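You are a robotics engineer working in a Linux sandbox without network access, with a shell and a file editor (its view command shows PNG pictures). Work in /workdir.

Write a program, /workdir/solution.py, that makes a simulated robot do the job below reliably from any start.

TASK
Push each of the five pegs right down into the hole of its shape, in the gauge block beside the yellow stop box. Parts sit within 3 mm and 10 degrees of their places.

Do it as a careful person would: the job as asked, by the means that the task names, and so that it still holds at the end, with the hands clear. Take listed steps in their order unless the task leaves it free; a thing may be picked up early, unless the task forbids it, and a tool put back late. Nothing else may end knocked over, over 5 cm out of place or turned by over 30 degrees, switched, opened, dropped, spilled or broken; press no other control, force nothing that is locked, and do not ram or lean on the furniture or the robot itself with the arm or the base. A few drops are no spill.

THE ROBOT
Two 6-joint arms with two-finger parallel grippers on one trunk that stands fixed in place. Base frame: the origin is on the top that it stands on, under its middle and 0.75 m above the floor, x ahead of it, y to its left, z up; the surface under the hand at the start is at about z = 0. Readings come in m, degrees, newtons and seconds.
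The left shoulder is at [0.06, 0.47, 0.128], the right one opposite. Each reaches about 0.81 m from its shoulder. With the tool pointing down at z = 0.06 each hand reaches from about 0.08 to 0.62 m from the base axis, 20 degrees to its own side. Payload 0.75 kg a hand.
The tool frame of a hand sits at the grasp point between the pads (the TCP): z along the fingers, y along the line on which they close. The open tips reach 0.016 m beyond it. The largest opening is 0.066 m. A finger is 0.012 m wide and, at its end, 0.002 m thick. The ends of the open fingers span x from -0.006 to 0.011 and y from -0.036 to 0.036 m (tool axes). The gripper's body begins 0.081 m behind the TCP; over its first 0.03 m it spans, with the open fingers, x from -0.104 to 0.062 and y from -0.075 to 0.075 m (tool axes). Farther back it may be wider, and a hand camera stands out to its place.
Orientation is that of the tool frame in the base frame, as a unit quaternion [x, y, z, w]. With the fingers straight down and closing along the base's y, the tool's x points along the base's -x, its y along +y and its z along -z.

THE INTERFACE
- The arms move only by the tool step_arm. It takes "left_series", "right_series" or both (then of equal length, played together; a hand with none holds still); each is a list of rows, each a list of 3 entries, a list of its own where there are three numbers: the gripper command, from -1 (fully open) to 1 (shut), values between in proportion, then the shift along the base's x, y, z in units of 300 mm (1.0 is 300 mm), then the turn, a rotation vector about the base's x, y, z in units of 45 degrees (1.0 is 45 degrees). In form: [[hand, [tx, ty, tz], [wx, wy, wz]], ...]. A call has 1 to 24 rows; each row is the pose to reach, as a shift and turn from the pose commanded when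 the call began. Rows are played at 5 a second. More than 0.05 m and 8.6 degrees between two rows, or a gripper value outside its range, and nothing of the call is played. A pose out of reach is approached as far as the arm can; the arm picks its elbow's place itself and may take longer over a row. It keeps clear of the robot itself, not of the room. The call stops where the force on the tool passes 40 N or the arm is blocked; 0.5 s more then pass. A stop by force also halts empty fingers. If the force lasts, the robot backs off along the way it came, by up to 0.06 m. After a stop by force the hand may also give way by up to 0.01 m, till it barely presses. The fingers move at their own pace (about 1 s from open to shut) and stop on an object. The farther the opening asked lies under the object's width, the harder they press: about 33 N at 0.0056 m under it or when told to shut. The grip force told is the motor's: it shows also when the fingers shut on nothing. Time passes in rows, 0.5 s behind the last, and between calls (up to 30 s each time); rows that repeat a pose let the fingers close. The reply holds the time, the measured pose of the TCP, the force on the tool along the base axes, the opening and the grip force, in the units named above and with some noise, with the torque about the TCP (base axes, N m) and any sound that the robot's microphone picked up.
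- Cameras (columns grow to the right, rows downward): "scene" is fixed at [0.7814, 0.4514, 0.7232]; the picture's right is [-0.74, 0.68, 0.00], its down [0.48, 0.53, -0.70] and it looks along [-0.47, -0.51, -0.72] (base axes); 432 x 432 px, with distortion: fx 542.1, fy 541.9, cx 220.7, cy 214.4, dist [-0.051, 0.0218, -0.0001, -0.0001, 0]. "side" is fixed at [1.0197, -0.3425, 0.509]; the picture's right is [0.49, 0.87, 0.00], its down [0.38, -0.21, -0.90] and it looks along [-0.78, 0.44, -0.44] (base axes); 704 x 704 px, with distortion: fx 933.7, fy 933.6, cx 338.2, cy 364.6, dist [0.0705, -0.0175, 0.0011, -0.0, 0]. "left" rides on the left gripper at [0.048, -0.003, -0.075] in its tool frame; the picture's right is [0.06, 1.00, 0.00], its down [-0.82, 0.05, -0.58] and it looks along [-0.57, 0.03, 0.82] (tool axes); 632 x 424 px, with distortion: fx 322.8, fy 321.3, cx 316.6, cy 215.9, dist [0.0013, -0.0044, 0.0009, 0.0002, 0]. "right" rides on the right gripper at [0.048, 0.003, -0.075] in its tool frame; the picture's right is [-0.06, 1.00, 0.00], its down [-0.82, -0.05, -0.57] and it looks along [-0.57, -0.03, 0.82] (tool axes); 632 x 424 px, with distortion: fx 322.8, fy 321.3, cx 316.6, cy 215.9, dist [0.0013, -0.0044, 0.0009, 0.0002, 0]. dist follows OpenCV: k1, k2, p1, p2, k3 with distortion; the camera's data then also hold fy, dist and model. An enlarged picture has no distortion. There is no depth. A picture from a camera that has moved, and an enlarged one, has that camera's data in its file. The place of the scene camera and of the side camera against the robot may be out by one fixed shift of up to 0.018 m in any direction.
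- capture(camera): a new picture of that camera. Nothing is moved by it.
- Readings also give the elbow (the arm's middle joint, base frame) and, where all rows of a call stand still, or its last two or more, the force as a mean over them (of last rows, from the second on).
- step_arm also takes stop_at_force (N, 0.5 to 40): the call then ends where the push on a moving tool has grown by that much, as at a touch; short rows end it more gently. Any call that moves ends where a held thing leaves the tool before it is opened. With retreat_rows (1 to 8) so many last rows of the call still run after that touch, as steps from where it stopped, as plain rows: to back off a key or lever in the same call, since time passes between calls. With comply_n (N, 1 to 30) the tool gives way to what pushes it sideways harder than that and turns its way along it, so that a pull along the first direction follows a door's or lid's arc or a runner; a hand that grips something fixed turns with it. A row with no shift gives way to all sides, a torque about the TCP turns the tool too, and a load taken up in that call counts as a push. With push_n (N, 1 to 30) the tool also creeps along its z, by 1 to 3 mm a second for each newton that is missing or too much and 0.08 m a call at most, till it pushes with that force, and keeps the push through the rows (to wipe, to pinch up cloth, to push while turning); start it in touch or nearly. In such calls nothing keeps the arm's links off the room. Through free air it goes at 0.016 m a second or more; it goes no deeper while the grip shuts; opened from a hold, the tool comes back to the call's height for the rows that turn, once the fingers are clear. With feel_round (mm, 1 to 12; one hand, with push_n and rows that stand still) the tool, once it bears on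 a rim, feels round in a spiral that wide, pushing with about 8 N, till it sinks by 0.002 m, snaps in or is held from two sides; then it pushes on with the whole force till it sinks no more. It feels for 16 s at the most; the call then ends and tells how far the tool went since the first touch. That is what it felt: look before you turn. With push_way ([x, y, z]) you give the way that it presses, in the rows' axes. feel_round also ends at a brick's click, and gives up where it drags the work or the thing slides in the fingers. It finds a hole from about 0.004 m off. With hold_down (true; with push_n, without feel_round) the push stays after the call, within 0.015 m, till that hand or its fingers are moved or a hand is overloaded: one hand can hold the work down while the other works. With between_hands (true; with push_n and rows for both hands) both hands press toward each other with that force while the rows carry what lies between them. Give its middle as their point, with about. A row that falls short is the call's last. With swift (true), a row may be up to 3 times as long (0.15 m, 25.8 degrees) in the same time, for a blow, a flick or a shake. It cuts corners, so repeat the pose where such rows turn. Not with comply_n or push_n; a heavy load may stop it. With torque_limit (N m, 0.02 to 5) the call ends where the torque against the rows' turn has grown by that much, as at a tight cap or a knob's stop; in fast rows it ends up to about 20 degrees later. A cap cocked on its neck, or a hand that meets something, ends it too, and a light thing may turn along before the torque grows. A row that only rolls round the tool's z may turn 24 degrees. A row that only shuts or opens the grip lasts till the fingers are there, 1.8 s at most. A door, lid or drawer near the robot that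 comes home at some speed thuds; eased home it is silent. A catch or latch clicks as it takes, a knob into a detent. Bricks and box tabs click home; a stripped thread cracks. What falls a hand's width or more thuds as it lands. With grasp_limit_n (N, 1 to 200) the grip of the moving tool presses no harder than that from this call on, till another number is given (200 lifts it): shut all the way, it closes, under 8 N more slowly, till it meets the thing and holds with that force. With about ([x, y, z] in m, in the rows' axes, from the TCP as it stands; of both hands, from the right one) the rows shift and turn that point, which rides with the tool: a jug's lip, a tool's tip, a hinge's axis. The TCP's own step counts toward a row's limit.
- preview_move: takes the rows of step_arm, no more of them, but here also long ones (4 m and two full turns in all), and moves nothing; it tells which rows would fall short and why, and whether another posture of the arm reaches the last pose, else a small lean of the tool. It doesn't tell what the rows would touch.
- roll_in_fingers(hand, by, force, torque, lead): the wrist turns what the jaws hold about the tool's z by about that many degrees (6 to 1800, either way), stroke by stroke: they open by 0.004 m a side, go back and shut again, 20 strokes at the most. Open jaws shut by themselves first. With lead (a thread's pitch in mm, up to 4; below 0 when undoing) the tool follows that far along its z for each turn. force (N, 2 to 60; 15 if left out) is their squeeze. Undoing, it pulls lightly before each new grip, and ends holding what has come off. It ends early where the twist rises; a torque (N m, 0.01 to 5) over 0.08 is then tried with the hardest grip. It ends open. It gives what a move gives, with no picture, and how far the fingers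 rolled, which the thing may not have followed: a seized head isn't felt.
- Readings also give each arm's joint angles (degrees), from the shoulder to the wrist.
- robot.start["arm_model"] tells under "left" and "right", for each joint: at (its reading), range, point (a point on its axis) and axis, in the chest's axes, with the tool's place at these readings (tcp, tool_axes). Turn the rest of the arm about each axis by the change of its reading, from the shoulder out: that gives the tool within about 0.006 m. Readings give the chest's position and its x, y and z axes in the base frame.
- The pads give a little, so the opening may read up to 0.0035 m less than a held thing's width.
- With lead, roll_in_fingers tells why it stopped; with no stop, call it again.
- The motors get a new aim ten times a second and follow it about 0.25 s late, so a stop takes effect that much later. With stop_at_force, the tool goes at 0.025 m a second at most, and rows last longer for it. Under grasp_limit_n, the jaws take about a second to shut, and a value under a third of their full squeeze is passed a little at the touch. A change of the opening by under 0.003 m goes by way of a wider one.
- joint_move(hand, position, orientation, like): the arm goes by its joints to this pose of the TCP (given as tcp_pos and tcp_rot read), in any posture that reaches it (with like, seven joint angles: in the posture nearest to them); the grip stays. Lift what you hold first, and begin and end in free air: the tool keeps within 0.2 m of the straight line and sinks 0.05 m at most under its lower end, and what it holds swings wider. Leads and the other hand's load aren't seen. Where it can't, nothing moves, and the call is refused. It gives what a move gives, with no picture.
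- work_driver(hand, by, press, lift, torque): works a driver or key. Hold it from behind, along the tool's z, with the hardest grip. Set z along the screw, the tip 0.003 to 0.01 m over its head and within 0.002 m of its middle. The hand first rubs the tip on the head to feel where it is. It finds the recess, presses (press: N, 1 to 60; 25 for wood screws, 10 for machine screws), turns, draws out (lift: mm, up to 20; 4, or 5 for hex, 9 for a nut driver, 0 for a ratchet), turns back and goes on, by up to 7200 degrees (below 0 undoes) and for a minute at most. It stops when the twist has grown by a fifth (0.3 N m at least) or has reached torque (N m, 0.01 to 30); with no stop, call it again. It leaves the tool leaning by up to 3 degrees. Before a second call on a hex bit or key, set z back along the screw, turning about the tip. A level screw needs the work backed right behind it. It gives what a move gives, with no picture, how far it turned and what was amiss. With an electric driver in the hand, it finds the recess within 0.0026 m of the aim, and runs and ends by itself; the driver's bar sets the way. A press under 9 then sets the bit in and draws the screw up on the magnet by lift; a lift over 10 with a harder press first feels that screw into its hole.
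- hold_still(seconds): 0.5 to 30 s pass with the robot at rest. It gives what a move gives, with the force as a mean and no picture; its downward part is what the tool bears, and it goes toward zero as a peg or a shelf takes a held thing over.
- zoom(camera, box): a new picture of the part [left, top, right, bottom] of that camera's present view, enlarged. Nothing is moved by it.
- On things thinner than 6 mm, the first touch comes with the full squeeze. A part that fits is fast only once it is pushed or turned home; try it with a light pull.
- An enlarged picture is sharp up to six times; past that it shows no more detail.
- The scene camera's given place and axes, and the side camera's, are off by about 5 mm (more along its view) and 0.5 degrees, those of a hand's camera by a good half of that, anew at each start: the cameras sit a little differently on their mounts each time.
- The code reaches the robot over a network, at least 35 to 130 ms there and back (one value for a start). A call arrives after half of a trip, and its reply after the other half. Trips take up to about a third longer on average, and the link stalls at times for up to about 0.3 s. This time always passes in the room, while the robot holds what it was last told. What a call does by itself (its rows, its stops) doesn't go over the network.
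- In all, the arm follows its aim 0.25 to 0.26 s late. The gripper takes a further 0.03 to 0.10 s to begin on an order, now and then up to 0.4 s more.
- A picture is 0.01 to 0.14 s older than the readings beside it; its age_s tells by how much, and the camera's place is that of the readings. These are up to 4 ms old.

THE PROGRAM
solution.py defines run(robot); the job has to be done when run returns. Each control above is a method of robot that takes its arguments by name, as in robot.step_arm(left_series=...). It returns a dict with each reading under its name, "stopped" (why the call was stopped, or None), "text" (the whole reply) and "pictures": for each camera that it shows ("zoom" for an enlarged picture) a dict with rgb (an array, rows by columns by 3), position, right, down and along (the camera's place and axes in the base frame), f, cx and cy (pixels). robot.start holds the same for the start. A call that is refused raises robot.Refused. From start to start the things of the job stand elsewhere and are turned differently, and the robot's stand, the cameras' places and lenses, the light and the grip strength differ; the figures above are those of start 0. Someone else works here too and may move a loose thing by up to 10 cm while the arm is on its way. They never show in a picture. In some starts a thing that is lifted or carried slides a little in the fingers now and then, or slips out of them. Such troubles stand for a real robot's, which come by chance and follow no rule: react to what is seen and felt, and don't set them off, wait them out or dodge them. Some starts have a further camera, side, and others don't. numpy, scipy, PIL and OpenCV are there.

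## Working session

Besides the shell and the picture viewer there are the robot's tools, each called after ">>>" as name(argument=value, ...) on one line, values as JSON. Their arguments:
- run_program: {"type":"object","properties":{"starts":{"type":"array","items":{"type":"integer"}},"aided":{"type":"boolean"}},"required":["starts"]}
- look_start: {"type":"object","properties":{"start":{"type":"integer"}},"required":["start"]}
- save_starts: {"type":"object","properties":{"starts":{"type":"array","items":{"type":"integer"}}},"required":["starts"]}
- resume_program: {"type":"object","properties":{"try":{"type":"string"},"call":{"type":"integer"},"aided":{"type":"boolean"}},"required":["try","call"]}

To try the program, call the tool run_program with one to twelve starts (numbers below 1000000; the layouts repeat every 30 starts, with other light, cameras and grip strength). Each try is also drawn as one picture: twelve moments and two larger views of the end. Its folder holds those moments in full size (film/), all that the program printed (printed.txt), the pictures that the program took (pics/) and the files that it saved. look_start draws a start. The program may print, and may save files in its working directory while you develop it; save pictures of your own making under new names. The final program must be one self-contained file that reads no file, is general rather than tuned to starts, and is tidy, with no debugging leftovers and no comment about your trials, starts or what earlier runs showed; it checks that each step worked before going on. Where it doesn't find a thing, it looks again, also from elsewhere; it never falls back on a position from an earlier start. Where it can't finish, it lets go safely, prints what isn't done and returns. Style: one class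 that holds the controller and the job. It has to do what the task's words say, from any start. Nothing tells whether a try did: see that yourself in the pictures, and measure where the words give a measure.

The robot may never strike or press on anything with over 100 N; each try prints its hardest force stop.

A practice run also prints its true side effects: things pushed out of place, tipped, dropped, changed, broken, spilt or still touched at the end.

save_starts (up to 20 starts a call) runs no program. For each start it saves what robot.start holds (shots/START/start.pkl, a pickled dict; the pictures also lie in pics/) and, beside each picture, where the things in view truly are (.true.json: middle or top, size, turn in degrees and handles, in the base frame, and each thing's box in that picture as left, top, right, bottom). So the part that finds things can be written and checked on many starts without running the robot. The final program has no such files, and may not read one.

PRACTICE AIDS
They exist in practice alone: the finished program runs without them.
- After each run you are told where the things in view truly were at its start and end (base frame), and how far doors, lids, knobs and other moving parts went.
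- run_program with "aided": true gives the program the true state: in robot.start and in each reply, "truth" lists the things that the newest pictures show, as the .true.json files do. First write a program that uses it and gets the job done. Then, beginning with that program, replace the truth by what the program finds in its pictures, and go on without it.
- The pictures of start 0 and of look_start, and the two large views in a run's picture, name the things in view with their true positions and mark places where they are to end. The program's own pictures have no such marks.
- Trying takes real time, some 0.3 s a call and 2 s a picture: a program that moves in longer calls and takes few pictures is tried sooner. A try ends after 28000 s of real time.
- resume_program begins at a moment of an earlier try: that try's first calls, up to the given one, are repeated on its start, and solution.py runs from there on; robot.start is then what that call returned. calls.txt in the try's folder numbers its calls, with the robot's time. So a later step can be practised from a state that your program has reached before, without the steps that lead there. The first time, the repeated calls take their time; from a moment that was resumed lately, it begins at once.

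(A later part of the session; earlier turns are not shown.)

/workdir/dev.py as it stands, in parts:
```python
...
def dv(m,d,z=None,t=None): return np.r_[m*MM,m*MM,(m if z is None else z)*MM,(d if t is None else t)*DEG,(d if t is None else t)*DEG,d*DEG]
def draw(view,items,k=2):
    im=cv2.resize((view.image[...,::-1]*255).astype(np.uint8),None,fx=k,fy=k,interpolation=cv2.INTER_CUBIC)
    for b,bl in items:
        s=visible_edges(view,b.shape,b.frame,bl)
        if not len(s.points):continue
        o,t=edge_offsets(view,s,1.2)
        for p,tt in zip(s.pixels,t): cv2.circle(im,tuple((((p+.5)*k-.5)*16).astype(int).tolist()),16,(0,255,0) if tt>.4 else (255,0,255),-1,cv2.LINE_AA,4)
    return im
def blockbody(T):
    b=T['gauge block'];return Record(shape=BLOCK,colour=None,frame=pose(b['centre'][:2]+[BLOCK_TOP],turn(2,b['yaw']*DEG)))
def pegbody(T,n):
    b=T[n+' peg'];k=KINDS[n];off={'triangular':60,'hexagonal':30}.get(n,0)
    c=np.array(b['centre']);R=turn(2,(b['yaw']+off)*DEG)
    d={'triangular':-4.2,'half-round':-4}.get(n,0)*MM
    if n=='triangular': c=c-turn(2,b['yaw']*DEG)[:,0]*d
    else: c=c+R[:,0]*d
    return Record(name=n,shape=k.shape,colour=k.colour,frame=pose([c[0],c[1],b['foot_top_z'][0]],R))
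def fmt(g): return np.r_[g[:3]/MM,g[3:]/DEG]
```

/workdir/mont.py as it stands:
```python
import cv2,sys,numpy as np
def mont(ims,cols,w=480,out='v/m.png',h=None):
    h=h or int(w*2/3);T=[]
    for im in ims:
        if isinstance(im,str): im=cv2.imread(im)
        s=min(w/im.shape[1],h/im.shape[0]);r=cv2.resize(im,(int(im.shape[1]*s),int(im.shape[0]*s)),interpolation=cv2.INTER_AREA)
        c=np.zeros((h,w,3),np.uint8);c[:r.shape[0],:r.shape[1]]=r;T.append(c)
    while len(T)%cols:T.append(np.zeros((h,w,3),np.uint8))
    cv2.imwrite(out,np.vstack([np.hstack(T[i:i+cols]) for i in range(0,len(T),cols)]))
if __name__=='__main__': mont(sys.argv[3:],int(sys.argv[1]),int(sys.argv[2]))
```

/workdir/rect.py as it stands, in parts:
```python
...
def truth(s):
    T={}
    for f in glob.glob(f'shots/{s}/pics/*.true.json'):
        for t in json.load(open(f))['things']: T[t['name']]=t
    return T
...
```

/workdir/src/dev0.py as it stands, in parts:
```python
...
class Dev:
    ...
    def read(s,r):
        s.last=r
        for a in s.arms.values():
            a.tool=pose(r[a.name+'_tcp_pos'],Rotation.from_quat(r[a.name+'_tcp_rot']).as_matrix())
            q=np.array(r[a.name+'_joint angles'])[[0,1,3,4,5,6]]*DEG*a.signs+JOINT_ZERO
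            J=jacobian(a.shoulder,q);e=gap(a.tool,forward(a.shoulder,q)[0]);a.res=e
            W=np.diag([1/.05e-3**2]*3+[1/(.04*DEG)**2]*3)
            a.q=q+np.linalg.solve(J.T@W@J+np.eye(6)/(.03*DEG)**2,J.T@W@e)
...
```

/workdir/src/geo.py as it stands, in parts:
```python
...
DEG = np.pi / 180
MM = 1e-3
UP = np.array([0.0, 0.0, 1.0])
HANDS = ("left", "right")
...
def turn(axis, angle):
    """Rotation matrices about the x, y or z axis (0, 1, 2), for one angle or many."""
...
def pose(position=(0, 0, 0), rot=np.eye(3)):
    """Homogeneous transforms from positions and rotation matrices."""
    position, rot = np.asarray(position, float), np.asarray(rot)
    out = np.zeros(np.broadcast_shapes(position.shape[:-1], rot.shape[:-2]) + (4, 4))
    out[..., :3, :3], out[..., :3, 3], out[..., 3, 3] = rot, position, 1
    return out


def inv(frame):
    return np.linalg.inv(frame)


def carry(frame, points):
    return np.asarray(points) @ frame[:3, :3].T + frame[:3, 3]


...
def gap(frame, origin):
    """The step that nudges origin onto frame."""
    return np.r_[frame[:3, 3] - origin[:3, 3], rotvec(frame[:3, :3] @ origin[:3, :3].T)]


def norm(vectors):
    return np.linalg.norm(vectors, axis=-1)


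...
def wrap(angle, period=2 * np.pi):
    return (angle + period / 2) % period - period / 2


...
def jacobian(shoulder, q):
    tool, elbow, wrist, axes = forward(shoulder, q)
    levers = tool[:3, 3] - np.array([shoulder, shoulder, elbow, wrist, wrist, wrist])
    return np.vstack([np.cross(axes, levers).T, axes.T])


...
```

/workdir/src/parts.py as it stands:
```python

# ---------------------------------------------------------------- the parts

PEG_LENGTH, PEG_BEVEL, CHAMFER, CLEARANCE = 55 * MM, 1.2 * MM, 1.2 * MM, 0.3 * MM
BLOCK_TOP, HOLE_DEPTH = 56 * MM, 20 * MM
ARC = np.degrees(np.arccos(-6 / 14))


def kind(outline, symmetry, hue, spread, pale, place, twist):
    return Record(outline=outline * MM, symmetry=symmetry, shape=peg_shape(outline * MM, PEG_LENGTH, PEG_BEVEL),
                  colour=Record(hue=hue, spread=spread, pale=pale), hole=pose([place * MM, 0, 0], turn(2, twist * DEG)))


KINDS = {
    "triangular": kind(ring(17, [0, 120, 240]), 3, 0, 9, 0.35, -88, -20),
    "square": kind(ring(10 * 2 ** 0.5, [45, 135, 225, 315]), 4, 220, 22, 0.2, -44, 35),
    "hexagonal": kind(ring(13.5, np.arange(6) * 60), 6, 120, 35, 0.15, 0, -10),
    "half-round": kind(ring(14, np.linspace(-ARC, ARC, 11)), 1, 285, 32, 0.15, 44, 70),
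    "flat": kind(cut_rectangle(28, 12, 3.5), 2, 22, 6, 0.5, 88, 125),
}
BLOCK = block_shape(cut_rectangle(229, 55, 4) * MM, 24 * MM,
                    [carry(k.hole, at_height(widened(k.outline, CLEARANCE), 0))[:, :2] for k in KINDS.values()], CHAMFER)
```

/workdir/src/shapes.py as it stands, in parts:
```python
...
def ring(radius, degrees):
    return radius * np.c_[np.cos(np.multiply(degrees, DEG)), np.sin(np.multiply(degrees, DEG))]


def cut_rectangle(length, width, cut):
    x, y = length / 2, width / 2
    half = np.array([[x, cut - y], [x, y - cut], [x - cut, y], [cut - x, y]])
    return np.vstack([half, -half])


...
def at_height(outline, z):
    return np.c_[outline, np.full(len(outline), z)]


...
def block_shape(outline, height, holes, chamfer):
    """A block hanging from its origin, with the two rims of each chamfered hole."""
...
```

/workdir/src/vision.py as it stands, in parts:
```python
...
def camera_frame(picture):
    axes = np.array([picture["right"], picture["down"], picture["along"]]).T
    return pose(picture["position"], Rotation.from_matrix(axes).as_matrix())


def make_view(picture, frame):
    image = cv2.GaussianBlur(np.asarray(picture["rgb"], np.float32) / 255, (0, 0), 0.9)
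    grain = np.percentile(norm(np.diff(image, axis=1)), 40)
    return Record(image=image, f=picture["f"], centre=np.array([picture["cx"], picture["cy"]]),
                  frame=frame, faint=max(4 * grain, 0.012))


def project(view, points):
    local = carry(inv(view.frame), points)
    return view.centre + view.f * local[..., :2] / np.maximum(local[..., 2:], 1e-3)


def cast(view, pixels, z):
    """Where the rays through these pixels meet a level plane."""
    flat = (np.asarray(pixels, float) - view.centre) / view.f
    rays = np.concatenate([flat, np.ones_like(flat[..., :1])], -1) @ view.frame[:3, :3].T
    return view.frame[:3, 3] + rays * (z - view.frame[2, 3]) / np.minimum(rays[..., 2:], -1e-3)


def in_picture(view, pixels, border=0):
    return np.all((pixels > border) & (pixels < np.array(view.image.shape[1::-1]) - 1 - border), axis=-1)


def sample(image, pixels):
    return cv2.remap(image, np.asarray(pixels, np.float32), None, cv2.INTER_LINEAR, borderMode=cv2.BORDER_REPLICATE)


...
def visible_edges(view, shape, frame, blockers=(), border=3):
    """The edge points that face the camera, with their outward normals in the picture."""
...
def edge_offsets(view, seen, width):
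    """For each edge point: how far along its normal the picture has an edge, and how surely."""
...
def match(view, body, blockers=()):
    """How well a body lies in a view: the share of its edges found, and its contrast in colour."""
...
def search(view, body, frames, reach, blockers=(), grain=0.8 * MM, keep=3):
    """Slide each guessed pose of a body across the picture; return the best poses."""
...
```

View /workdir/v/m.png

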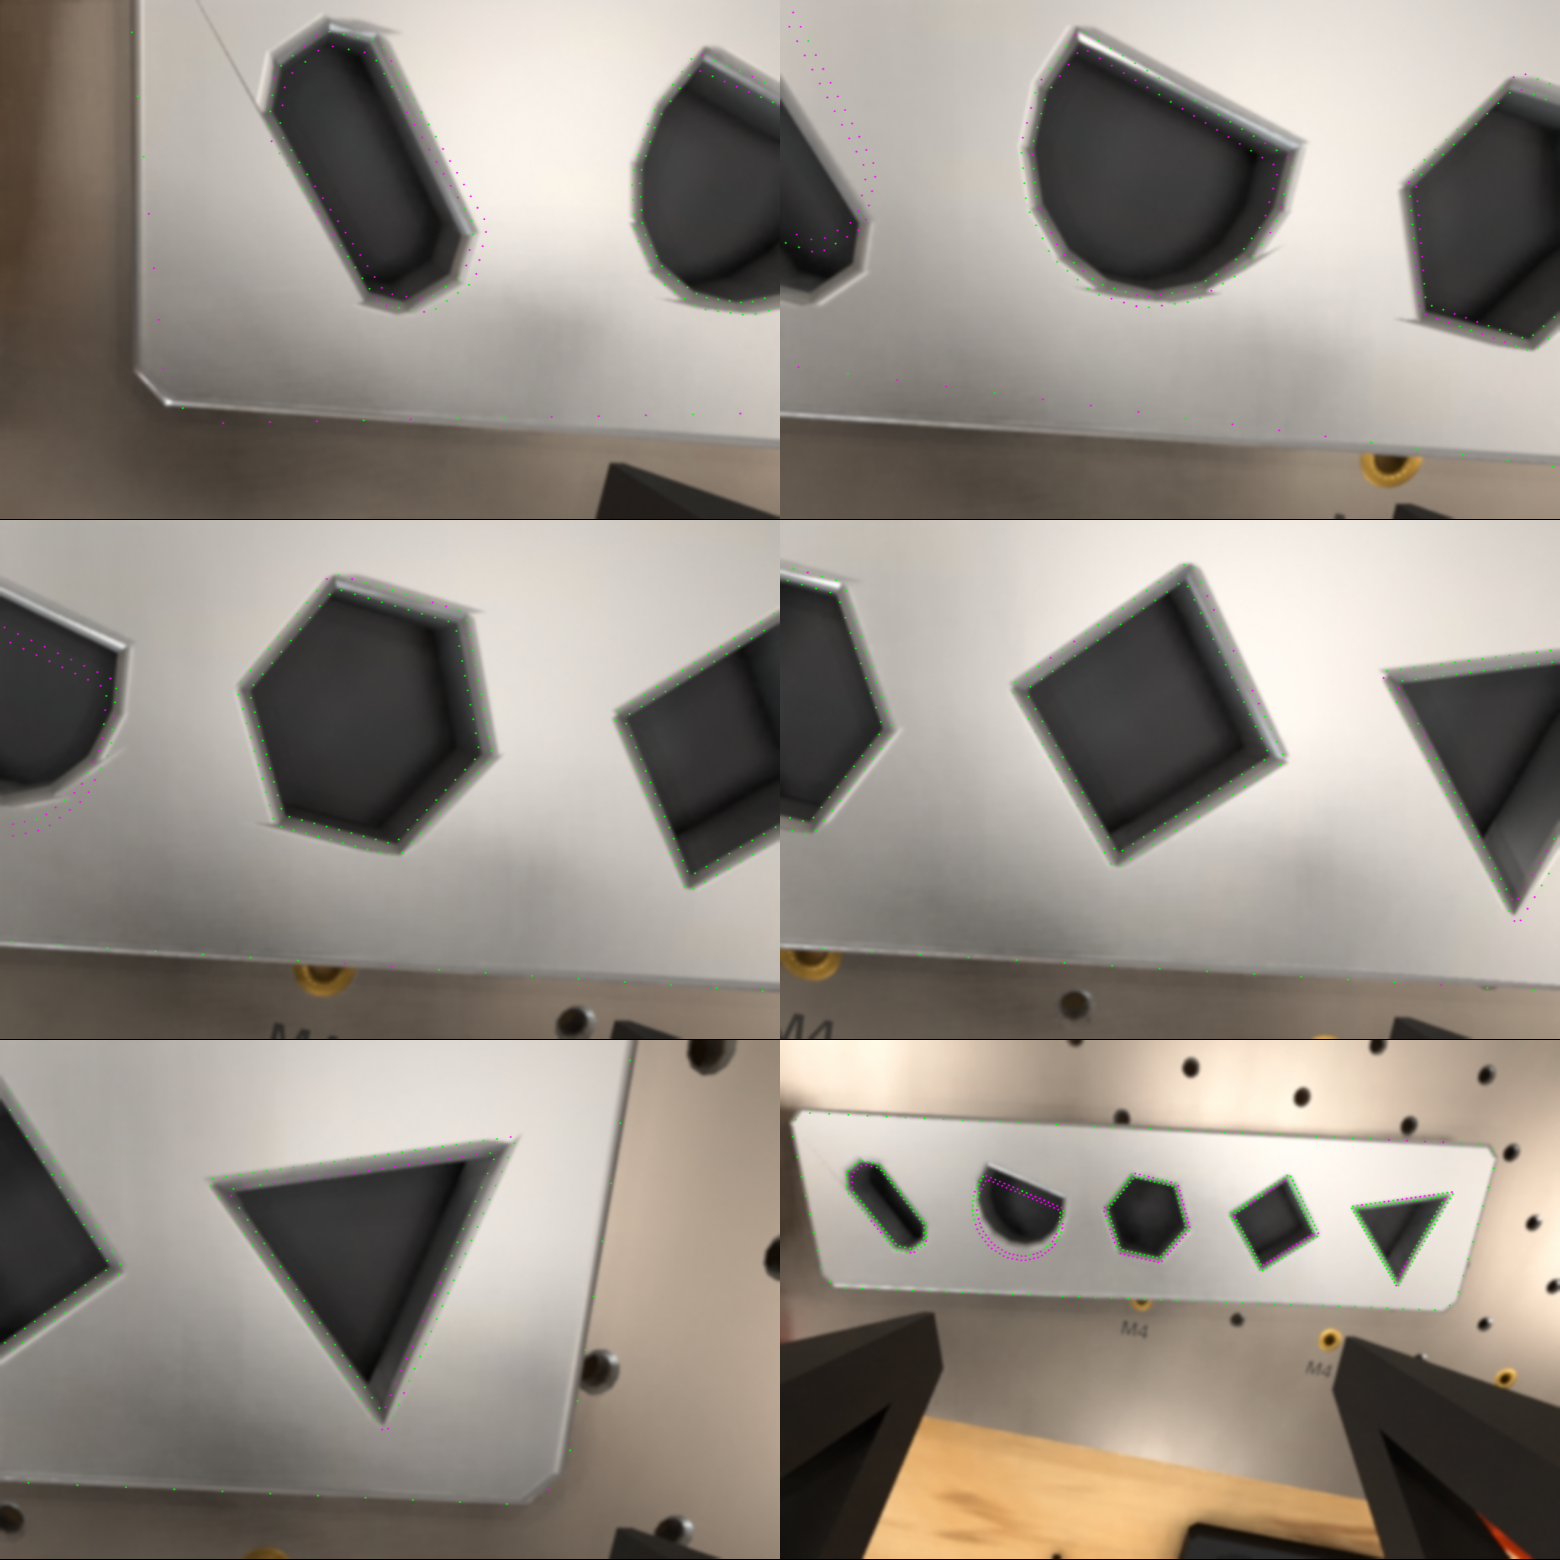

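```bash
cd /workdir && sed -i 's/kind(ring(14, np.linspace(-ARC, ARC, 11)), 1/kind(ring(14, np.linspace(-ARC, ARC, 11)) - [3.5, 0], 1/' src/parts.py && cat > t2.py <<'E'
from dev import *
views=[]
def reg(p,T):
    v=make_view(p,camera_frame(p));B=blockbody(T);B0=B.frame;best=None
    for F in search(v,B,[B0@pose(rot=turn(2,a*DEG)) for a in(-4,0,4)],.03):
        B.frame=F;fit([(v,B,[])],[(B,dv(8,4))]);m=match(v,B)
        if best is None or m.score>best[0].score:best=m,B.frame
    m,B.frame=best;v.frame=B0@inv(B.frame)@v.frame;B.frame=B0
    v.B=B0;v.m=m;return v
L=pickle.load(open('runs/005_start3/log.pkl','rb'));T=truth(3)
for t,p in [(t,r['pictures']['zoom']) for t,r in L if t.startswith('zoom')][:6]: views.append(reg(p,T))
for s in (0,5,7,12,20,28):
    T=truth(s)
    for d in pickle.load(open(f'runs/006_start{s}/log.pkl','rb'))['log']:
        if d['kind']=='pic' and d['c'] in HANDS:
            v=reg(d['pic'],T);views.append(v)
            cam=inv(d['tool'])@camera_frame(d['pic'])
            g=gap(v.frame@inv(cam),d['tool'])
            print(s,d['c'][0],'q',(d['q']/DEG).round(),'tcp err',fmt(g).round(1),'in tool',(d['tool'][:3,:3].T@g[3:]/DEG).round(1),'%.2f %.2f'%(v.m.edges,v.m.contrast))
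pickle.dump(views,open('v/t2.pkl','wb'))
E
python3 t2.py
```

```text
0 l q [-56.  24.  79.  37.  62. -73.] tcp err [10.1  9.9 -5.7  1.9  2.6  3.6] in tool [-3.9  2.5 -1.6] 0.78 0.59
0 l q [-13.  34.  59. -31.  77.  71.] tcp err [-0.4 -0.1 -4.  -0.4  4.  -1.5] in tool [ 4.1  0.4 -0.8] 0.80 0.75
0 l q [-19.  38.  55. -25.  76.  64.] tcp err [-1.8  0.6 -6.1 -0.2  3.8 -0.9] in tool [ 3.8  0.5 -0.9] 0.77 0.75
0 l q [-22.  20.  82. -20.  55.  38.] tcp err [ -0.2  -1.4 -11.9  -0.9   3.7   0.2] in tool [ 2.9  1.5 -1.9] 0.79 0.68
0 r q [ 43.  49.  38.  16.  60. -26.] tcp err [-0.3  0.2 -2.9  0.3  0.6 -1.1] in tool [ 0.1 -0.   1.3] 0.80 0.49
0 r q [51. 46. 47. -1. 52.  3.] tcp err [ 2.  -0.7 -2.1  0.5  0.5 -0.9] in tool [-0.1 -0.1  1.1] 0.79 0.46
0 r q [ 62.  59.  22. -23.  69.  39.] tcp err [ 3.5 -3.   0.9  0.7  0.3 -0.8] in tool [-0.1 -0.1  1.1] 0.79 0.51
5 l q [-27.  39.  47. -14.  90.  65.] tcp err [-0.5 -1.3  2.2 -1.1 -0.4  2.5] in tool [-1.1 -1.2 -2.3] 0.74 0.61
5 l q [-55.  24.  70.  20.  73. -57.] tcp err [-2.1 -1.4  0.1 -1.   0.   2. ] in tool [ 0.1  0.  -2.2] 0.81 0.54
5 l q [-53.  29.  64.  18.  76. -57.] tcp err [-2.3 -1.   0.2 -1.  -0.2  2.1] in tool [ 0.2 -0.1 -2.4] 0.82 0.54
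5 l q [-18.  20.  84. -32.  63.  69.] tcp err [ 2.5  0.5  2.3 -1.2  0.6  2.3] in tool [-0.5 -1.1 -2.3] 0.76 0.40
5 r q [ 48.  55.  18.  10.  83. -19.] tcp err [ 1.  -1.7 -6.4 -0.   0.2 -0.6] in tool [0.1 0.1 0.6] 0.78 0.68
5 r q [ 69.  43.  53. -31.  57.  53.] tcp err [ 1.6  2.2 -6.7 -0.3 -1.1 -1.1] in tool [ 1.3 -0.8  0.4] 0.73 0.47
5 r q [57. 43. 44. -5. 63. 11.] tcp err [ 0.7 -0.5 -4.8 -0.4 -0.1 -0.6] in tool [0.6 0.3 0.3] 0.75 0.56
7 l q [-34.  42.  45.  -4.  71.   9.] tcp err [ 4.5 -0.9 -6.4  1.4  0.3  1.1] in tool [-1.1  1.1 -0.7] 0.85 0.58
7 l q [-24.  54.  21. -20.  89.  48.] tcp err [  2.7  -2.2 -10.    0.5   1.1   1.1] in tool [ 0.4  0.8 -1.4] 0.85 0.69
7 l q [-46.  39.  56.  18.  61. -37.] tcp err [ 6.7  0.1 -5.5  1.4 -0.8  1.5] in tool [-2.1 -0.4 -0.6] 0.81 0.51
7 l q [-40.  39.  53.   6.  66. -16.] tcp err [ 5.2 -0.6 -7.3  1.4 -0.5  1.5] in tool [-1.9  0.2 -0.8] 0.82 0.56
7 r q [ 50.  51.  31. -10.  67.  19.] tcp err [ 2.8 -0.1 -2.1  0.3  0.  -1.3] in tool [ 0.5 -0.1  1.3] 0.79 0.48
7 r q [ 56.  55.  24. -19.  73.  36.] tcp err [ 3.1 -0.4 -1.9  0.4 -0.3 -1.5] in tool [ 0.6 -0.5  1.4] 0.79 0.47
7 r q [ 39.  41.  58.  16.  44. -24.] tcp err [ 0.5  3.2 -3.5 -0.1  0.4 -1.3] in tool [0.6 0.2 1.2] 0.78 0.39
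12 l q [-42.  34.  58.  12.  76. -43.] tcp err [-2.6 11.1 -6.  -2.5  4.4  4. ] in tool [ 1.3  4.4 -4.5] 0.84 0.61
12 l q [-45.  36.  58.  18.  74. -59.] tcp err [-1.7 12.6 -5.8 -2.3  4.7  4.2] in tool [-0.2  5.  -4.5] 0.85 0.52
12 l q [-41.  53.  10.   6. 112. -46.] tcp err [-27.1  10.1 -30.    1.6   0.5   4.1] in tool [-2.2  0.2 -3.8] 0.56 0.64
12 l q [-33.  57.   9.  -1. 112.   6.] tcp err [-7.9 18.7 -5.2 -2.9  3.6  1.4] in tool [ 4.5  0.9 -1.6] 0.70 0.80
12 r q [ 43.  52.  34.  21.  62. -33.] tcp err [-2.2 -0.4 -4.5  0.6  0.2 -0.5] in tool [ 0.  -0.5  0.6] 0.79 0.45
12 r q [52. 49. 38.  2. 61. -3.] tcp err [-1.8  0.9 -5.7  1.3  0.4 -0.3] in tool [-0.8 -0.9  0.8] 0.81 0.42
12 r q [51. 51. 35.  6. 58. -8.] tcp err [-2.2  0.8 -5.4  1.2  0.3 -0.3] in tool [-0.5 -0.8  0.7] 0.81 0.42
20 l q [ -9.  50.  39. -40.  85.  78.] tcp err [ 1.4 -7.2 -3.3  1.5 -0.5 -0.3] in tool [-0.3  1.5  0.6] 0.83 0.56
20 l q [-17.  50.  39. -29.  79.  62.] tcp err [ 3.5 -5.4 -4.   0.7 -0.  -0.3] in tool [0.  0.7 0.4] 0.80 0.64
20 l q [-15.  45.  46. -31.  77.  64.] tcp err [ 2.7 -5.2 -4.   0.7  0.  -0.1] in tool [-0.1  0.7  0.2] 0.80 0.60
20 l q [-29.  37.  57.  -9.  61.  18.] tcp err [ 3.5 -5.4 -2.7  0.8 -1.3 -0.2] in tool [-1.3 -0.3  0.8] 0.87 0.52
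20 r q [48. 45. 45. -3. 53.  6.] tcp err [ 1.8 -2.2 -7.1 -0.6 -2.2  0.5] in tool [ 1.2 -1.3 -1.6] 0.80 0.38
20 r q [ 52.  45.  49. -13.  49.  21.] tcp err [ 1.6 -3.1 -4.2 -0.3 -2.   1.3] in tool [ 0.3 -1.4 -1.9] 0.77 0.38
20 r q [ 52.  56.  27. -12.  62.  21.] tcp err [ 1.5 -1.9 -5.6 -0.5 -2.4  0.3] in tool [ 1.2 -1.7 -1.3] 0.81 0.39
28 l q [-32.  17.  79.  -4.  58.   6.] tcp err [-0.9 -0.7 -6.1  0.2  0.6  2. ] in tool [-0.7  0.5 -1.9] 0.86 0.55
28 l q [-39.  49.  29.   7.  92. -35.] tcp err [-1.   2.  -5.1  0.6 -0.1  2.2] in tool [-1.1 -0.1 -2. ] 0.83 0.59
28 l q [-34.  53.  17.   0. 102.  -4.] tcp err [-1.4  1.6 -4.8  0.5  0.3  2.2] in tool [-0.6  0.5 -2.1] 0.81 0.59
28 l q [-33.  32.  67.  -2.  60.   4.] tcp err [ 0.1 -0.2 -5.4  0.3  0.4  2. ] in tool [-0.7  0.4 -1.9] 0.82 0.50
28 r q [ 47.  43.  51.   7.  46. -10.] tcp err [ 0.3  1.5 -4.8 -1.   1.  -0.9] in tool [0.4 1.4 0.8] 0.82 0.44
28 r q [ 42.  52.  31.  17.  66. -28.] tcp err [ 1.9  1.3 -4.4 -0.9  1.9 -0.5] in tool [-0.8  1.5  1.2] 0.83 0.49
28 r q [47. 53. 25.  5. 70. -8.] tcp err [ 0.3  1.5 -4.5 -1.2  1.  -1.1] in tool [0.5 1.5 1. ] 0.80 0.52
```

```bash
cd /workdir && cat > t3.py <<'E'
from dev import *
exec(open('t2.py').read().split('views=[]')[1].split('L=pickle')[0])
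D=pickle.load(open('runs/007_start9/log.pkl','rb'));T=truth(9);sh=np.array([.06,.47,.128])
q0=None
for d in D['log']:
    if d['kind']=='pic':
        v=reg(d['pic'],T);cam=inv(d['tool'])@camera_frame(d['pic']);X=v.frame@inv(cam)
        if q0 is None:q0=d['q'];g0=gap(X,d['tool'])
        g=gap(X,d['tool'])
        dq=np.linalg.solve(jacobian(sh,d['q']),g-g0)
        print('dq',((d['q']-q0)/DEG).round(1),'err',fmt(g).round(1),'as joints',(dq/DEG).round(2),'%.2f'%v.m.edges)
E
python3 t3.py
```

```text
dq [0. 0. 0. 0. 0. 0.] err [-3.6  1.5  0.1  0.4 -1.3 -1.8] as joints [ 0.  0. -0.  0.  0.  0.] 0.66
dq [-0.   0.3 -0.   0.3  0.2 -0.1] err [-3.2  1.6 -0.1  0.3 -1.2 -1.9] as joints [ 0.1   0.07 -0.09 -0.31  0.05  0.38] 0.63
dq [ 0.2  0.6 -0.1  0.4  0.1 -0. ] err [-4.2  1.5 -0.1  0.3 -1.4 -1.5] as joints [-0.11 -0.11  0.26  0.4  -0.25 -0.63] 0.63
dq [0.4 1.  0.  0.6 0.3 0.2] err [-3.8  1.5  0.6  0.3 -1.3 -1.6] as joints [-0.04 -0.11  0.13  0.16 -0.15 -0.35] 0.61
dq [0.7 1.4 0.6 0.8 0.4 0.4] err [-3.4  1.8  0.3 -0.  -1.3 -2.1] as joints [ 0.23 -0.14  0.27 -0.83 -0.44  0.88] 0.59
dq [0.9 1.8 0.8 1.  0.6 0.4] err [-3.1  1.5 -0.3 -0.1 -1.3 -1.9] as joints [ 0.18 -0.01  0.18 -0.65 -0.49  0.53] 0.54
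dq [0.9 1.7 0.9 0.6 0.9 1.1] err [-3.6  1.8 -1.   0.1 -1.2 -1.7] as joints [ 0.13 -0.    0.28 -0.42 -0.43  0.24] 0.55
dq [0.8 1.8 0.9 0.4 0.4 1. ] err [-2.9  1.3 -0.8 -0.1 -1.3 -1.7] as joints [ 0.14  0.04  0.25 -0.47 -0.67  0.19] 0.53
dq [0.6 1.8 0.7 0.1 0.4 0.8] err [-2.5  1.8 -0.8  0.1 -1.1 -1.9] as joints [ 0.26  0.13 -0.02 -0.75 -0.25  0.72] 0.54
dq [ 0.4  1.8  0.4 -0.2  0.3  0.7] err [-2.7  1.9 -0.1  0.3 -1.1 -2. ] as joints [ 0.24  0.12 -0.21 -0.72  0.13  0.87] 0.56
dq [ 0.2  1.7 -0.  -0.   0.1  0.5] err [-3.7  1.5 -0.5  0.3 -1.6 -1.1] as joints [-0.19 -0.07  0.36  0.93 -0.53 -1.43] 0.57
dq [ 0.   1.7 -0.4 -0.5  0.1  0.3] err [-3.5  1.8 -0.1  0.3 -1.3 -1.6] as joints [ 0.02 -0.04  0.14  0.08 -0.18 -0.29] 0.59
dq [-0.2  1.4 -0.5 -0.7 -0.4 -0.1] err [-3.2  1.9 -0.1  0.4 -1.2 -1.9] as joints [ 0.1   0.06 -0.1  -0.25  0.1   0.37] 0.61
dq [-0.4  1.  -1.  -0.7 -0.4 -0.4] err [-3.3  1.8 -0.5  0.3 -1.3 -1.7] as joints [ 0.03  0.02  0.11  0.09 -0.22 -0.17] 0.66
dq [-0.6  0.5 -1.2 -1.  -0.7 -0.5] err [-3.3  1.5 -0.9  0.2 -1.5 -1.6] as joints [-0.03 -0.    0.32  0.28 -0.59 -0.41] 0.71
dq [-0.8  0.3 -1.7 -1.  -0.8 -0.8] err [-3.4  2.4 -2.4  0.4 -1.3 -1.6] as joints [ 0.04  0.06  0.4   0.26 -0.49 -0.25] 0.77
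dq [-0.9  0.1 -1.7 -0.9 -1.  -1. ] err [-3.3  1.5 -0.7  0.2 -1.6 -1.6] as joints [-0.03 -0.06  0.41  0.3  -0.7  -0.41] 0.78
dq [-0.6  0.  -1.4 -0.8 -1.  -0.7] err [-3.5  1.4 -0.5  0.1 -1.6 -1.6] as joints [-0.02 -0.1   0.45  0.16 -0.76 -0.33] 0.77
dq [-0.5  0.1 -1.3 -0.4 -0.8 -0.7] err [-3.6  1.5 -0.5  0.1 -1.5 -1.7] as joints [-0.   -0.09  0.4   0.07 -0.61 -0.18] 0.75
dq [-0.3  0.1 -1.1 -0.3 -0.5 -0.5] err [-3.4  1.6 -0.7  0.2 -1.4 -1.7] as joints [-0.01 -0.02  0.26  0.16 -0.47 -0.24] 0.73
dq [-0.2  0.1 -0.8  0.3 -0.4 -0.4] err [-3.6  1.5 -0.5  0.3 -1.4 -1.7] as joints [-0.03 -0.03  0.23  0.13 -0.38 -0.25] 0.72
dq [ 0.1  0.3 -0.6  0.   0.1  0.2] err [-3.6  1.5  0.1  0.3 -1.2 -1.8] as joints [ 0.03 -0.01  0.02 -0.13 -0.05  0.09] 0.68
dq [0.3 0.5 0.  0.2 0.2 0.3] err [-2.9  1.6 -0.1  0.2 -1.1 -2.2] as joints [ 0.24  0.09 -0.12 -0.89 -0.04  1.09] 0.63
dq [0.6 0.9 0.3 0.3 0.3 0.5] err [-3.5  1.7 -0.   0.2 -1.2 -1.9] as joints [ 0.12 -0.04  0.11 -0.45 -0.2   0.44] 0.62
```

```bash
cd /workdir && cat > t4.py <<'E'
from dev import *
views=pickle.load(open('v/t2.pkl','rb'))
views=[v for v in views if v.m.edges>.7]
res=[v.f/norm(v.frame[:3,3]-v.B[:3,3])/1e3 for v in views]
views=views[:6]+[v for v,r in zip(views[6:],res[6:]) if r>2.6][::2]
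print(len(views),np.round(res,1))
P=dict(tri=8.8,sq=10.3,hex=11.99,dR=14.3,dflat=6.3,dx=3.5,fl=28.6,fw=12.6,fc=3.68,ch=1.2,cz=1.2,L=229,W=55,p=44,a0=-20,a1=35,a2=-10,a3=70,a4=125)
def shape(P):
    A=np.degrees(np.arccos(-P['dflat']/P['dR']))
    O=[ring(2*P['tri'],[0,120,240]),ring(P['sq']*2**.5,[45,135,225,315]),ring(P['hex']/.8660254,np.arange(6)*60),ring(P['dR'],np.linspace(-A,A,11))-[P['dx'],0],cut_rectangle(P['fl'],P['fw'],P['fc'])]
    H=[carry(pose([(i-2)*P['p']*MM,0,0],turn(2,P[f'a{i}']*DEG)),at_height(o*MM,0))[:,:2] for i,o in enumerate(O)]
    s=block_shape(cut_rectangle(P['L'],P['W'],4)*MM,.024,H,P['ch']*MM)
    m=s.edges[:,0,2]<-1e-5;s.edges[m,0,2]=-P['cz']*MM
    return s
def score(P):
    s=shape(P);t=0
    for v in views:
        seen=visible_edges(v,s,v.B);o,tr=edge_offsets(v,seen,1.3);t+=np.average(tr,weights=seen.weights)
    return t/len(views)
for it in range(4):
    s=shape(P)
    for v in views: fit([(v,Record(shape=s,frame=v.B),[])],[(v,dv(8,4))],widths=(3,2,2,1.5,1.5,1.2,1.2,1.2))
    for k in P:
        if k=='p':continue
        h=(1 if k[0]=='a' else .4 if k in('L','W','fl','fw','fc') else .2)*(1.5 if it==0 else 1)
        xs=np.arange(-2,3)*h;ys=[score({**P,k:P[k]+x}) for x in xs];c=np.polyfit(xs,ys,2)
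        P[k]+=np.clip(-c[1]/2/c[0],-2*h,2*h) if c[0]<0 else xs[np.argmax(ys)]
    print('%.3f'%score(P),{k:round(float(x),2) for k,x in P.items()})
E
time python3 t4.py
```

```text
6 [5.  6.4 6.2 5.6 2.1 2.  2.1 2.1 2.1 2.1 2.  2.1 2.1 2.  2.  2.1 2.1 2.1 2.1 2.1 2.2 2.2 2.1 2.  2.1 2.1 2.1 2.  2.  2.1 2.1 2.1 2.1 2.1 2.1 2.1 2.1 2.1 2.1 2.1 2.1 2.1 2.1 2.  2. ]
0.661 {'tri': 8.7, 'sq': 10.34, 'hex': 12.09, 'dR': 14.31, 'dflat': 6.37, 'dx': 3.52, 'fl': 28.7, 'fw': 12.55, 'fc': 3.38, 'ch': 1.19, 'cz': 1.09, 'L': 228.47, 'W': 54.8, 'p': 44.0, 'a0': -20.16, 'a1': 34.85, 'a2': -9.93, 'a3': 70.3, 'a4': 125.11}
0.671 {'tri': 8.68, 'sq': 10.35, 'hex': 12.09, 'dR': 14.3, 'dflat': 6.44, 'dx': 3.55, 'fl': 28.59, 'fw': 12.46, 'fc': 3.18, 'ch': 1.25, 'cz': 0.98, 'L': 227.84, 'W': 54.89, 'p': 44.0, 'a0': -20.04, 'a1': 34.75, 'a2': -9.99, 'a3': 70.75, 'a4': 125.32}
0.692 {'tri': 8.64, 'sq': 10.35, 'hex': 12.06, 'dR': 14.3, 'dflat': 6.5, 'dx': 3.58, 'fl': 28.6, 'fw': 12.48, 'fc': 3.27, 'ch': 1.3, 'cz': 1.19, 'L': 227.8, 'W': 54.95, 'p': 44.0, 'a0': -20.04, 'a1': 34.91, 'a2': -9.82, 'a3': 70.88, 'a4': 125.36}
0.699 {'tri': 8.6, 'sq': 10.34, 'hex': 12.04, 'dR': 14.31, 'dflat': 6.48, 'dx': 3.59, 'fl': 28.56, 'fw': 12.45, 'fc': 3.28, 'ch': 1.33, 'cz': 1.26, 'L': 227.8, 'W': 54.98, 'p': 44.0, 'a0': -20.02, 'a1': 34.94, 'a2': -9.74, 'a3': 70.76, 'a4': 125.35}
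real	0m21.018s
user	0m20.999s
sys	0m0.224s
```

```bash
cd /workdir && cat > t5.py <<'E'
from dev import *
exec('def shape'+open('t4.py').read().split('def shape')[1].split('def score')[0])
views=pickle.load(open('v/t2.pkl','rb'))[:6]
P=dict(tri=8.6,sq=10.33,hex=12.03,dR=14.3,dflat=6.4,dx=3.6,fl=28.6,fw=12.55,fc=3.3,ch=1.3,cz=1.25,L=228,W=54.5,p=44,a0=-20,a1=35,a2=-10,a3=70,a4=125)
s=shape(P);ims=[]
for v,i in zip(views,(4,3,2,1,0)):
    B=Record(shape=s,frame=v.B,colour=None)
    for k in range(3):fit([(v,B,[])],[(v,dv(8,4))])
    print(match(v,B))
    k=12;u,w=np.meshgrid(np.arange(-21*k,21*k)/k+(i-2)*44,-np.arange(-21*k,21*k)/k)
    W=carry(v.B,np.stack([u,w,u*0],-1)*MM)
    im=(sample(v.image,project(v,W))[...,::-1]**.8*255).astype(np.uint8).copy()
    seen=visible_edges(v,s,v.B);L=carry(inv(v.B),cast(v,seen.pixels,BLOCK_TOP))/MM
    for p in L: cv2.circle(im,(int((p[0]-(i-2)*44+21)*k*16),int((21-p[1])*k*16)),24,(0,0,255),-1,cv2.LINE_AA,4)
    ims.append(im)
mont(ims,3,504,h=504)
E
python3 t5.py
```

```text
namespace(edges=np.float64(0.7914526878571898), contrast=np.float64(0.94995526307159), score=np.float64(1.2664303193929847), count=np.float64(152.99999999999997))
namespace(edges=np.float64(0.7464612114252436), contrast=np.float64(0.9398000592301632), score=np.float64(1.216361241040325), count=np.float64(191.59999999999997))
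namespace(edges=np.float64(0.8121170521479889), contrast=np.float64(0.9562823115810146), score=np.float64(1.2902582079384963), count=np.float64(201.0))
namespace(edges=np.float64(0.7947261974657136), contrast=np.float64(0.892520127930876), score=np.float64(1.2409862614311515), count=np.float64(211.79999999999995))
namespace(edges=np.float64(0.8166956585663987), contrast=np.float64(0.8611626618076116), score=np.float64(1.2472769894702045), count=np.float64(157.79999999999995))
```

View /workdir/v/m.png

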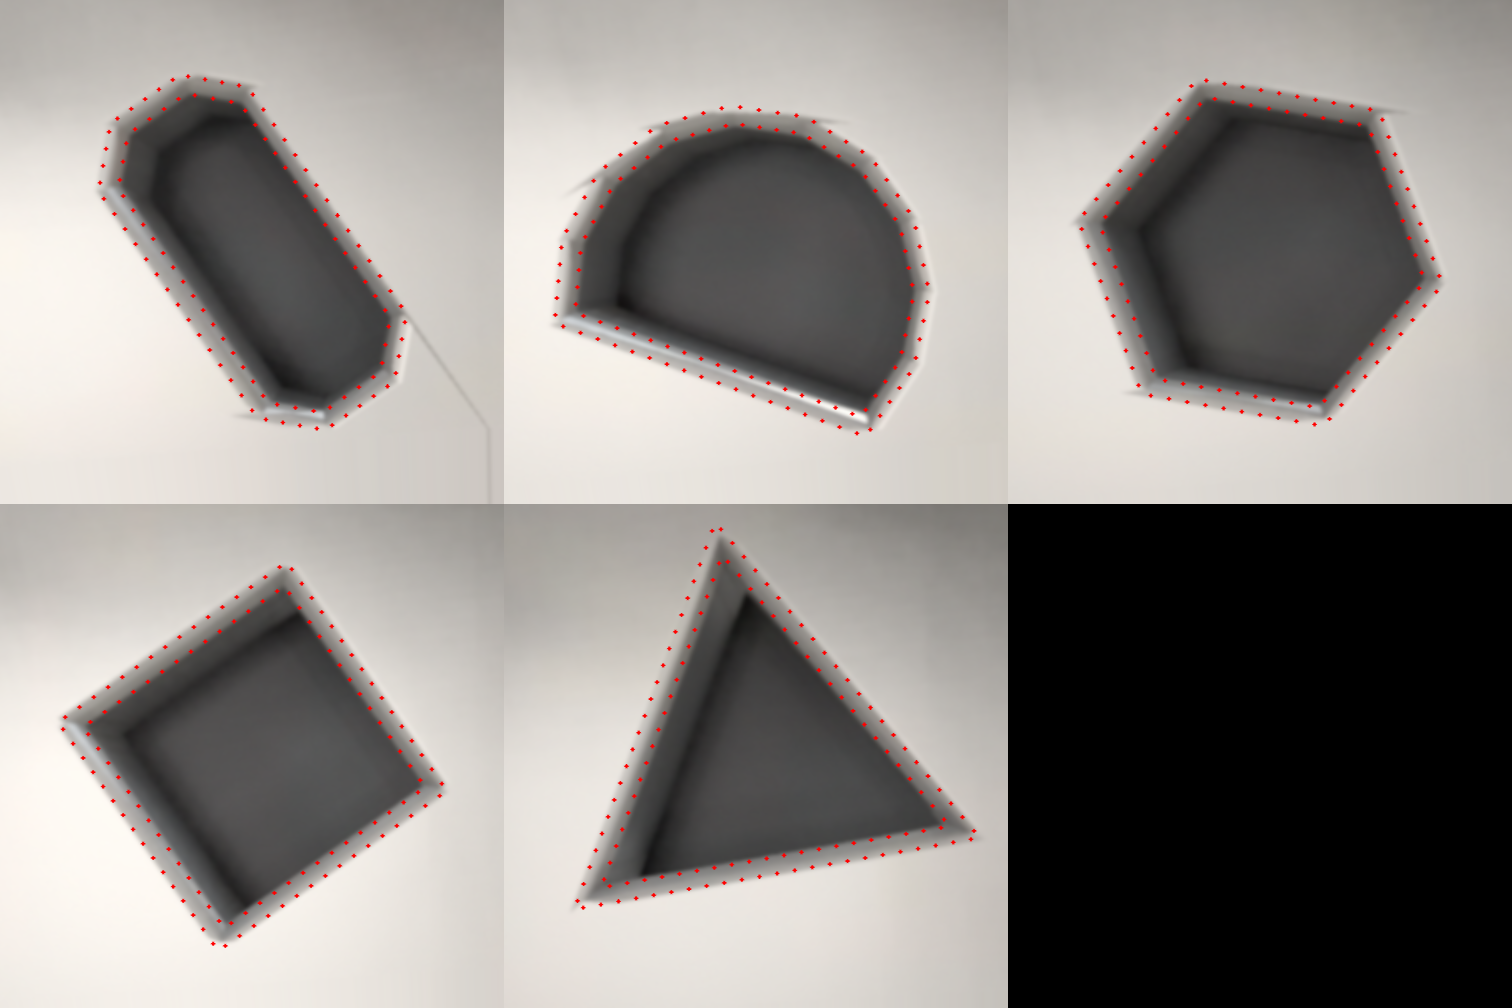

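```bash
cd /workdir && cat > t6.py <<'E'
from dev import *
items=[]
def reg(p,T,n,lying=False):
    v=make_view(p,camera_frame(p));B=pegbody(T,n);B0=B.frame;best=None
    if not in_picture(v,project(v,carry(B0,UP*.03)),60):return
    others=[]
    for F in search(v,B,[B0@pose(rot=turn(2,a*DEG)) for a in range(0,360//KINDS[n].symmetry,8)],.03,keep=4):
        B.frame=F;fit([(v,B,[])],[(B,dv(8,4))]);m=match(v,B)
        if best is None or m.score>best[0].score:best=m,B.frame
    m,B.frame=best
    g=gap(B.frame,B0);g[5]=wrap(g[5],2*np.pi/KINDS[n].symmetry)
    print(n[:4],fmt(g).round(0),'%.2f %.2f'%(m.edges,m.contrast),end=' | ')
    items.append((n,v,B,m))
L=pickle.load(open('runs/005_start3/log.pkl','rb'));T=truth(3)
Z=[r['pictures']['zoom'] for t,r in L if t.startswith('zoom')]
for p in Z[6:11]+Z[13:]:
    for n in KINDS: reg(p,T,n)
    print()
for s in (0,5,7,12,20):
    T=truth(s)
    for d in pickle.load(open(f'runs/006_start{s}/log.pkl','rb'))['log']:
        if d['kind']=='pic' and d['tag'].split(' ')[0] in KINDS: reg(d['pic'],T,d['tag'].split(' ')[0])
    print()
pickle.dump(items,open('v/t6.pkl','wb'))
def crop(v,B,bl=[]):
    im=draw(v,[(B,bl)]);p=project(v,carry(B.frame,B.shape.corners))*2;c=(p.max(0)+p.min(0))/2;r=int((p.max(0)-p.min(0)).max()*.6)
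    return cv2.getRectSubPix(im,(2*r,2*r),tuple(c))
mont([crop(v,B) for n,v,B,m in items[:16]],4,390,h=390)
E
python3 t6.py
```

```text
tria [ 18.  -7. -10.   1.  -0.   1.] 0.89 1.00 | hexa [ 8.  6. -1. -0. -0. -1.] 0.85 0.88 | half [ 9.  8. -1.  0. -0. -0.] 0.93 1.00 | 
squa [13.  0. -5. -1. -1. -0.] 0.90 0.72 | 
tria [ 19.  -7. -10.   1.  -0.   1.] 0.88 1.00 | hexa [ 8.  5. -1. -0. -0. -1.] 0.85 0.88 | 
half [14.  2. -5. -1. -0. -0.] 0.90 0.96 | flat [ 9.  4. 12. -0.  0. -4.] 0.66 0.83 | 
half [11.  6. -3.  0.  0. -1.] 0.90 0.98 | flat [ 4.  9.  2. -1.  1. -2.] 0.58 0.69 | 
tria [ 2. -1. -4.  1. -1.  1.] 0.83 0.90 | 
squa [ 0. -3. -1. -0.  0.  1.] 0.83 0.65 | 
hexa [-1. -1.  0. -0.  0.  1.] 0.83 0.66 | 
half [ 0.  1. -0. -0.  0.  1.] 0.83 0.61 | 
flat [-1. -2.  6.  0. -0.  0.] 0.69 1.00 | 
tria [ -4. -11.  -9.  -1.  -0.  -1.] 0.85 0.61 | squa [ 2. -2. -2.  1.  1. -1.] 0.67 0.93 | hexa [ 2. -4. -0. -0.  0. -1.] 0.87 0.99 | half [ 4. -8. -3. -0. -0. -0.] 0.76 0.85 | flat [ 5. -2.  2. -1.  1.  2.] 0.72 1.00 | 
tria [ 3. -8. -9. -0. -0. -0.] 0.84 0.94 | squa [ 1. -6. -3. -0. -0. -0.] 0.94 0.42 | hexa [ 1. -7. -2. -1. -0.  0.] 0.92 0.69 | half [ 4. -5.  1. -0. -1. -0.] 0.93 0.58 | flat [-0. -7.  3. -1.  1. -2.] 0.80 0.72 | 
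tria [-2.  7. -5. -0. -1. -0.] 0.90 0.51 | squa [-3.  7. -1.  1. -1.  2.] 0.80 0.66 | hexa [-3.  7. -2. -0. -0.  0.] 0.92 0.65 | half [-2. 10. -2. -0. -1. -3.] 0.94 1.00 | flat [-3.  7.  0.  0. -0. -1.] 0.82 1.00 | 
tria [16.  7. -1. -1. -0. -1.] 0.83 0.56 | squa [18.  6.  4.  0. -1. -1.] 0.79 0.49 | hexa [16.  7.  0. -0. -1. -1.] 0.89 0.54 | half [14.  7.  2.  0. -1. -0.] 0.92 0.57 | flat [17.  7.  4.  0. -1. -0.] 0.76 0.98 | 
tria [12.  0. -1. -1. -2. -0.] 0.84 0.48 | squa [10. -1.  2.  0. -1. -0.] 0.80 0.83 | hexa [ 8. -0. -1.  0. -1. -1.] 0.88 0.58 | half [ 6. -3. -1.  0. -1. -0.] 0.86 0.50 | flat [ 8. -0.  3.  0. -0. -0.] 0.75 1.00 | 
```

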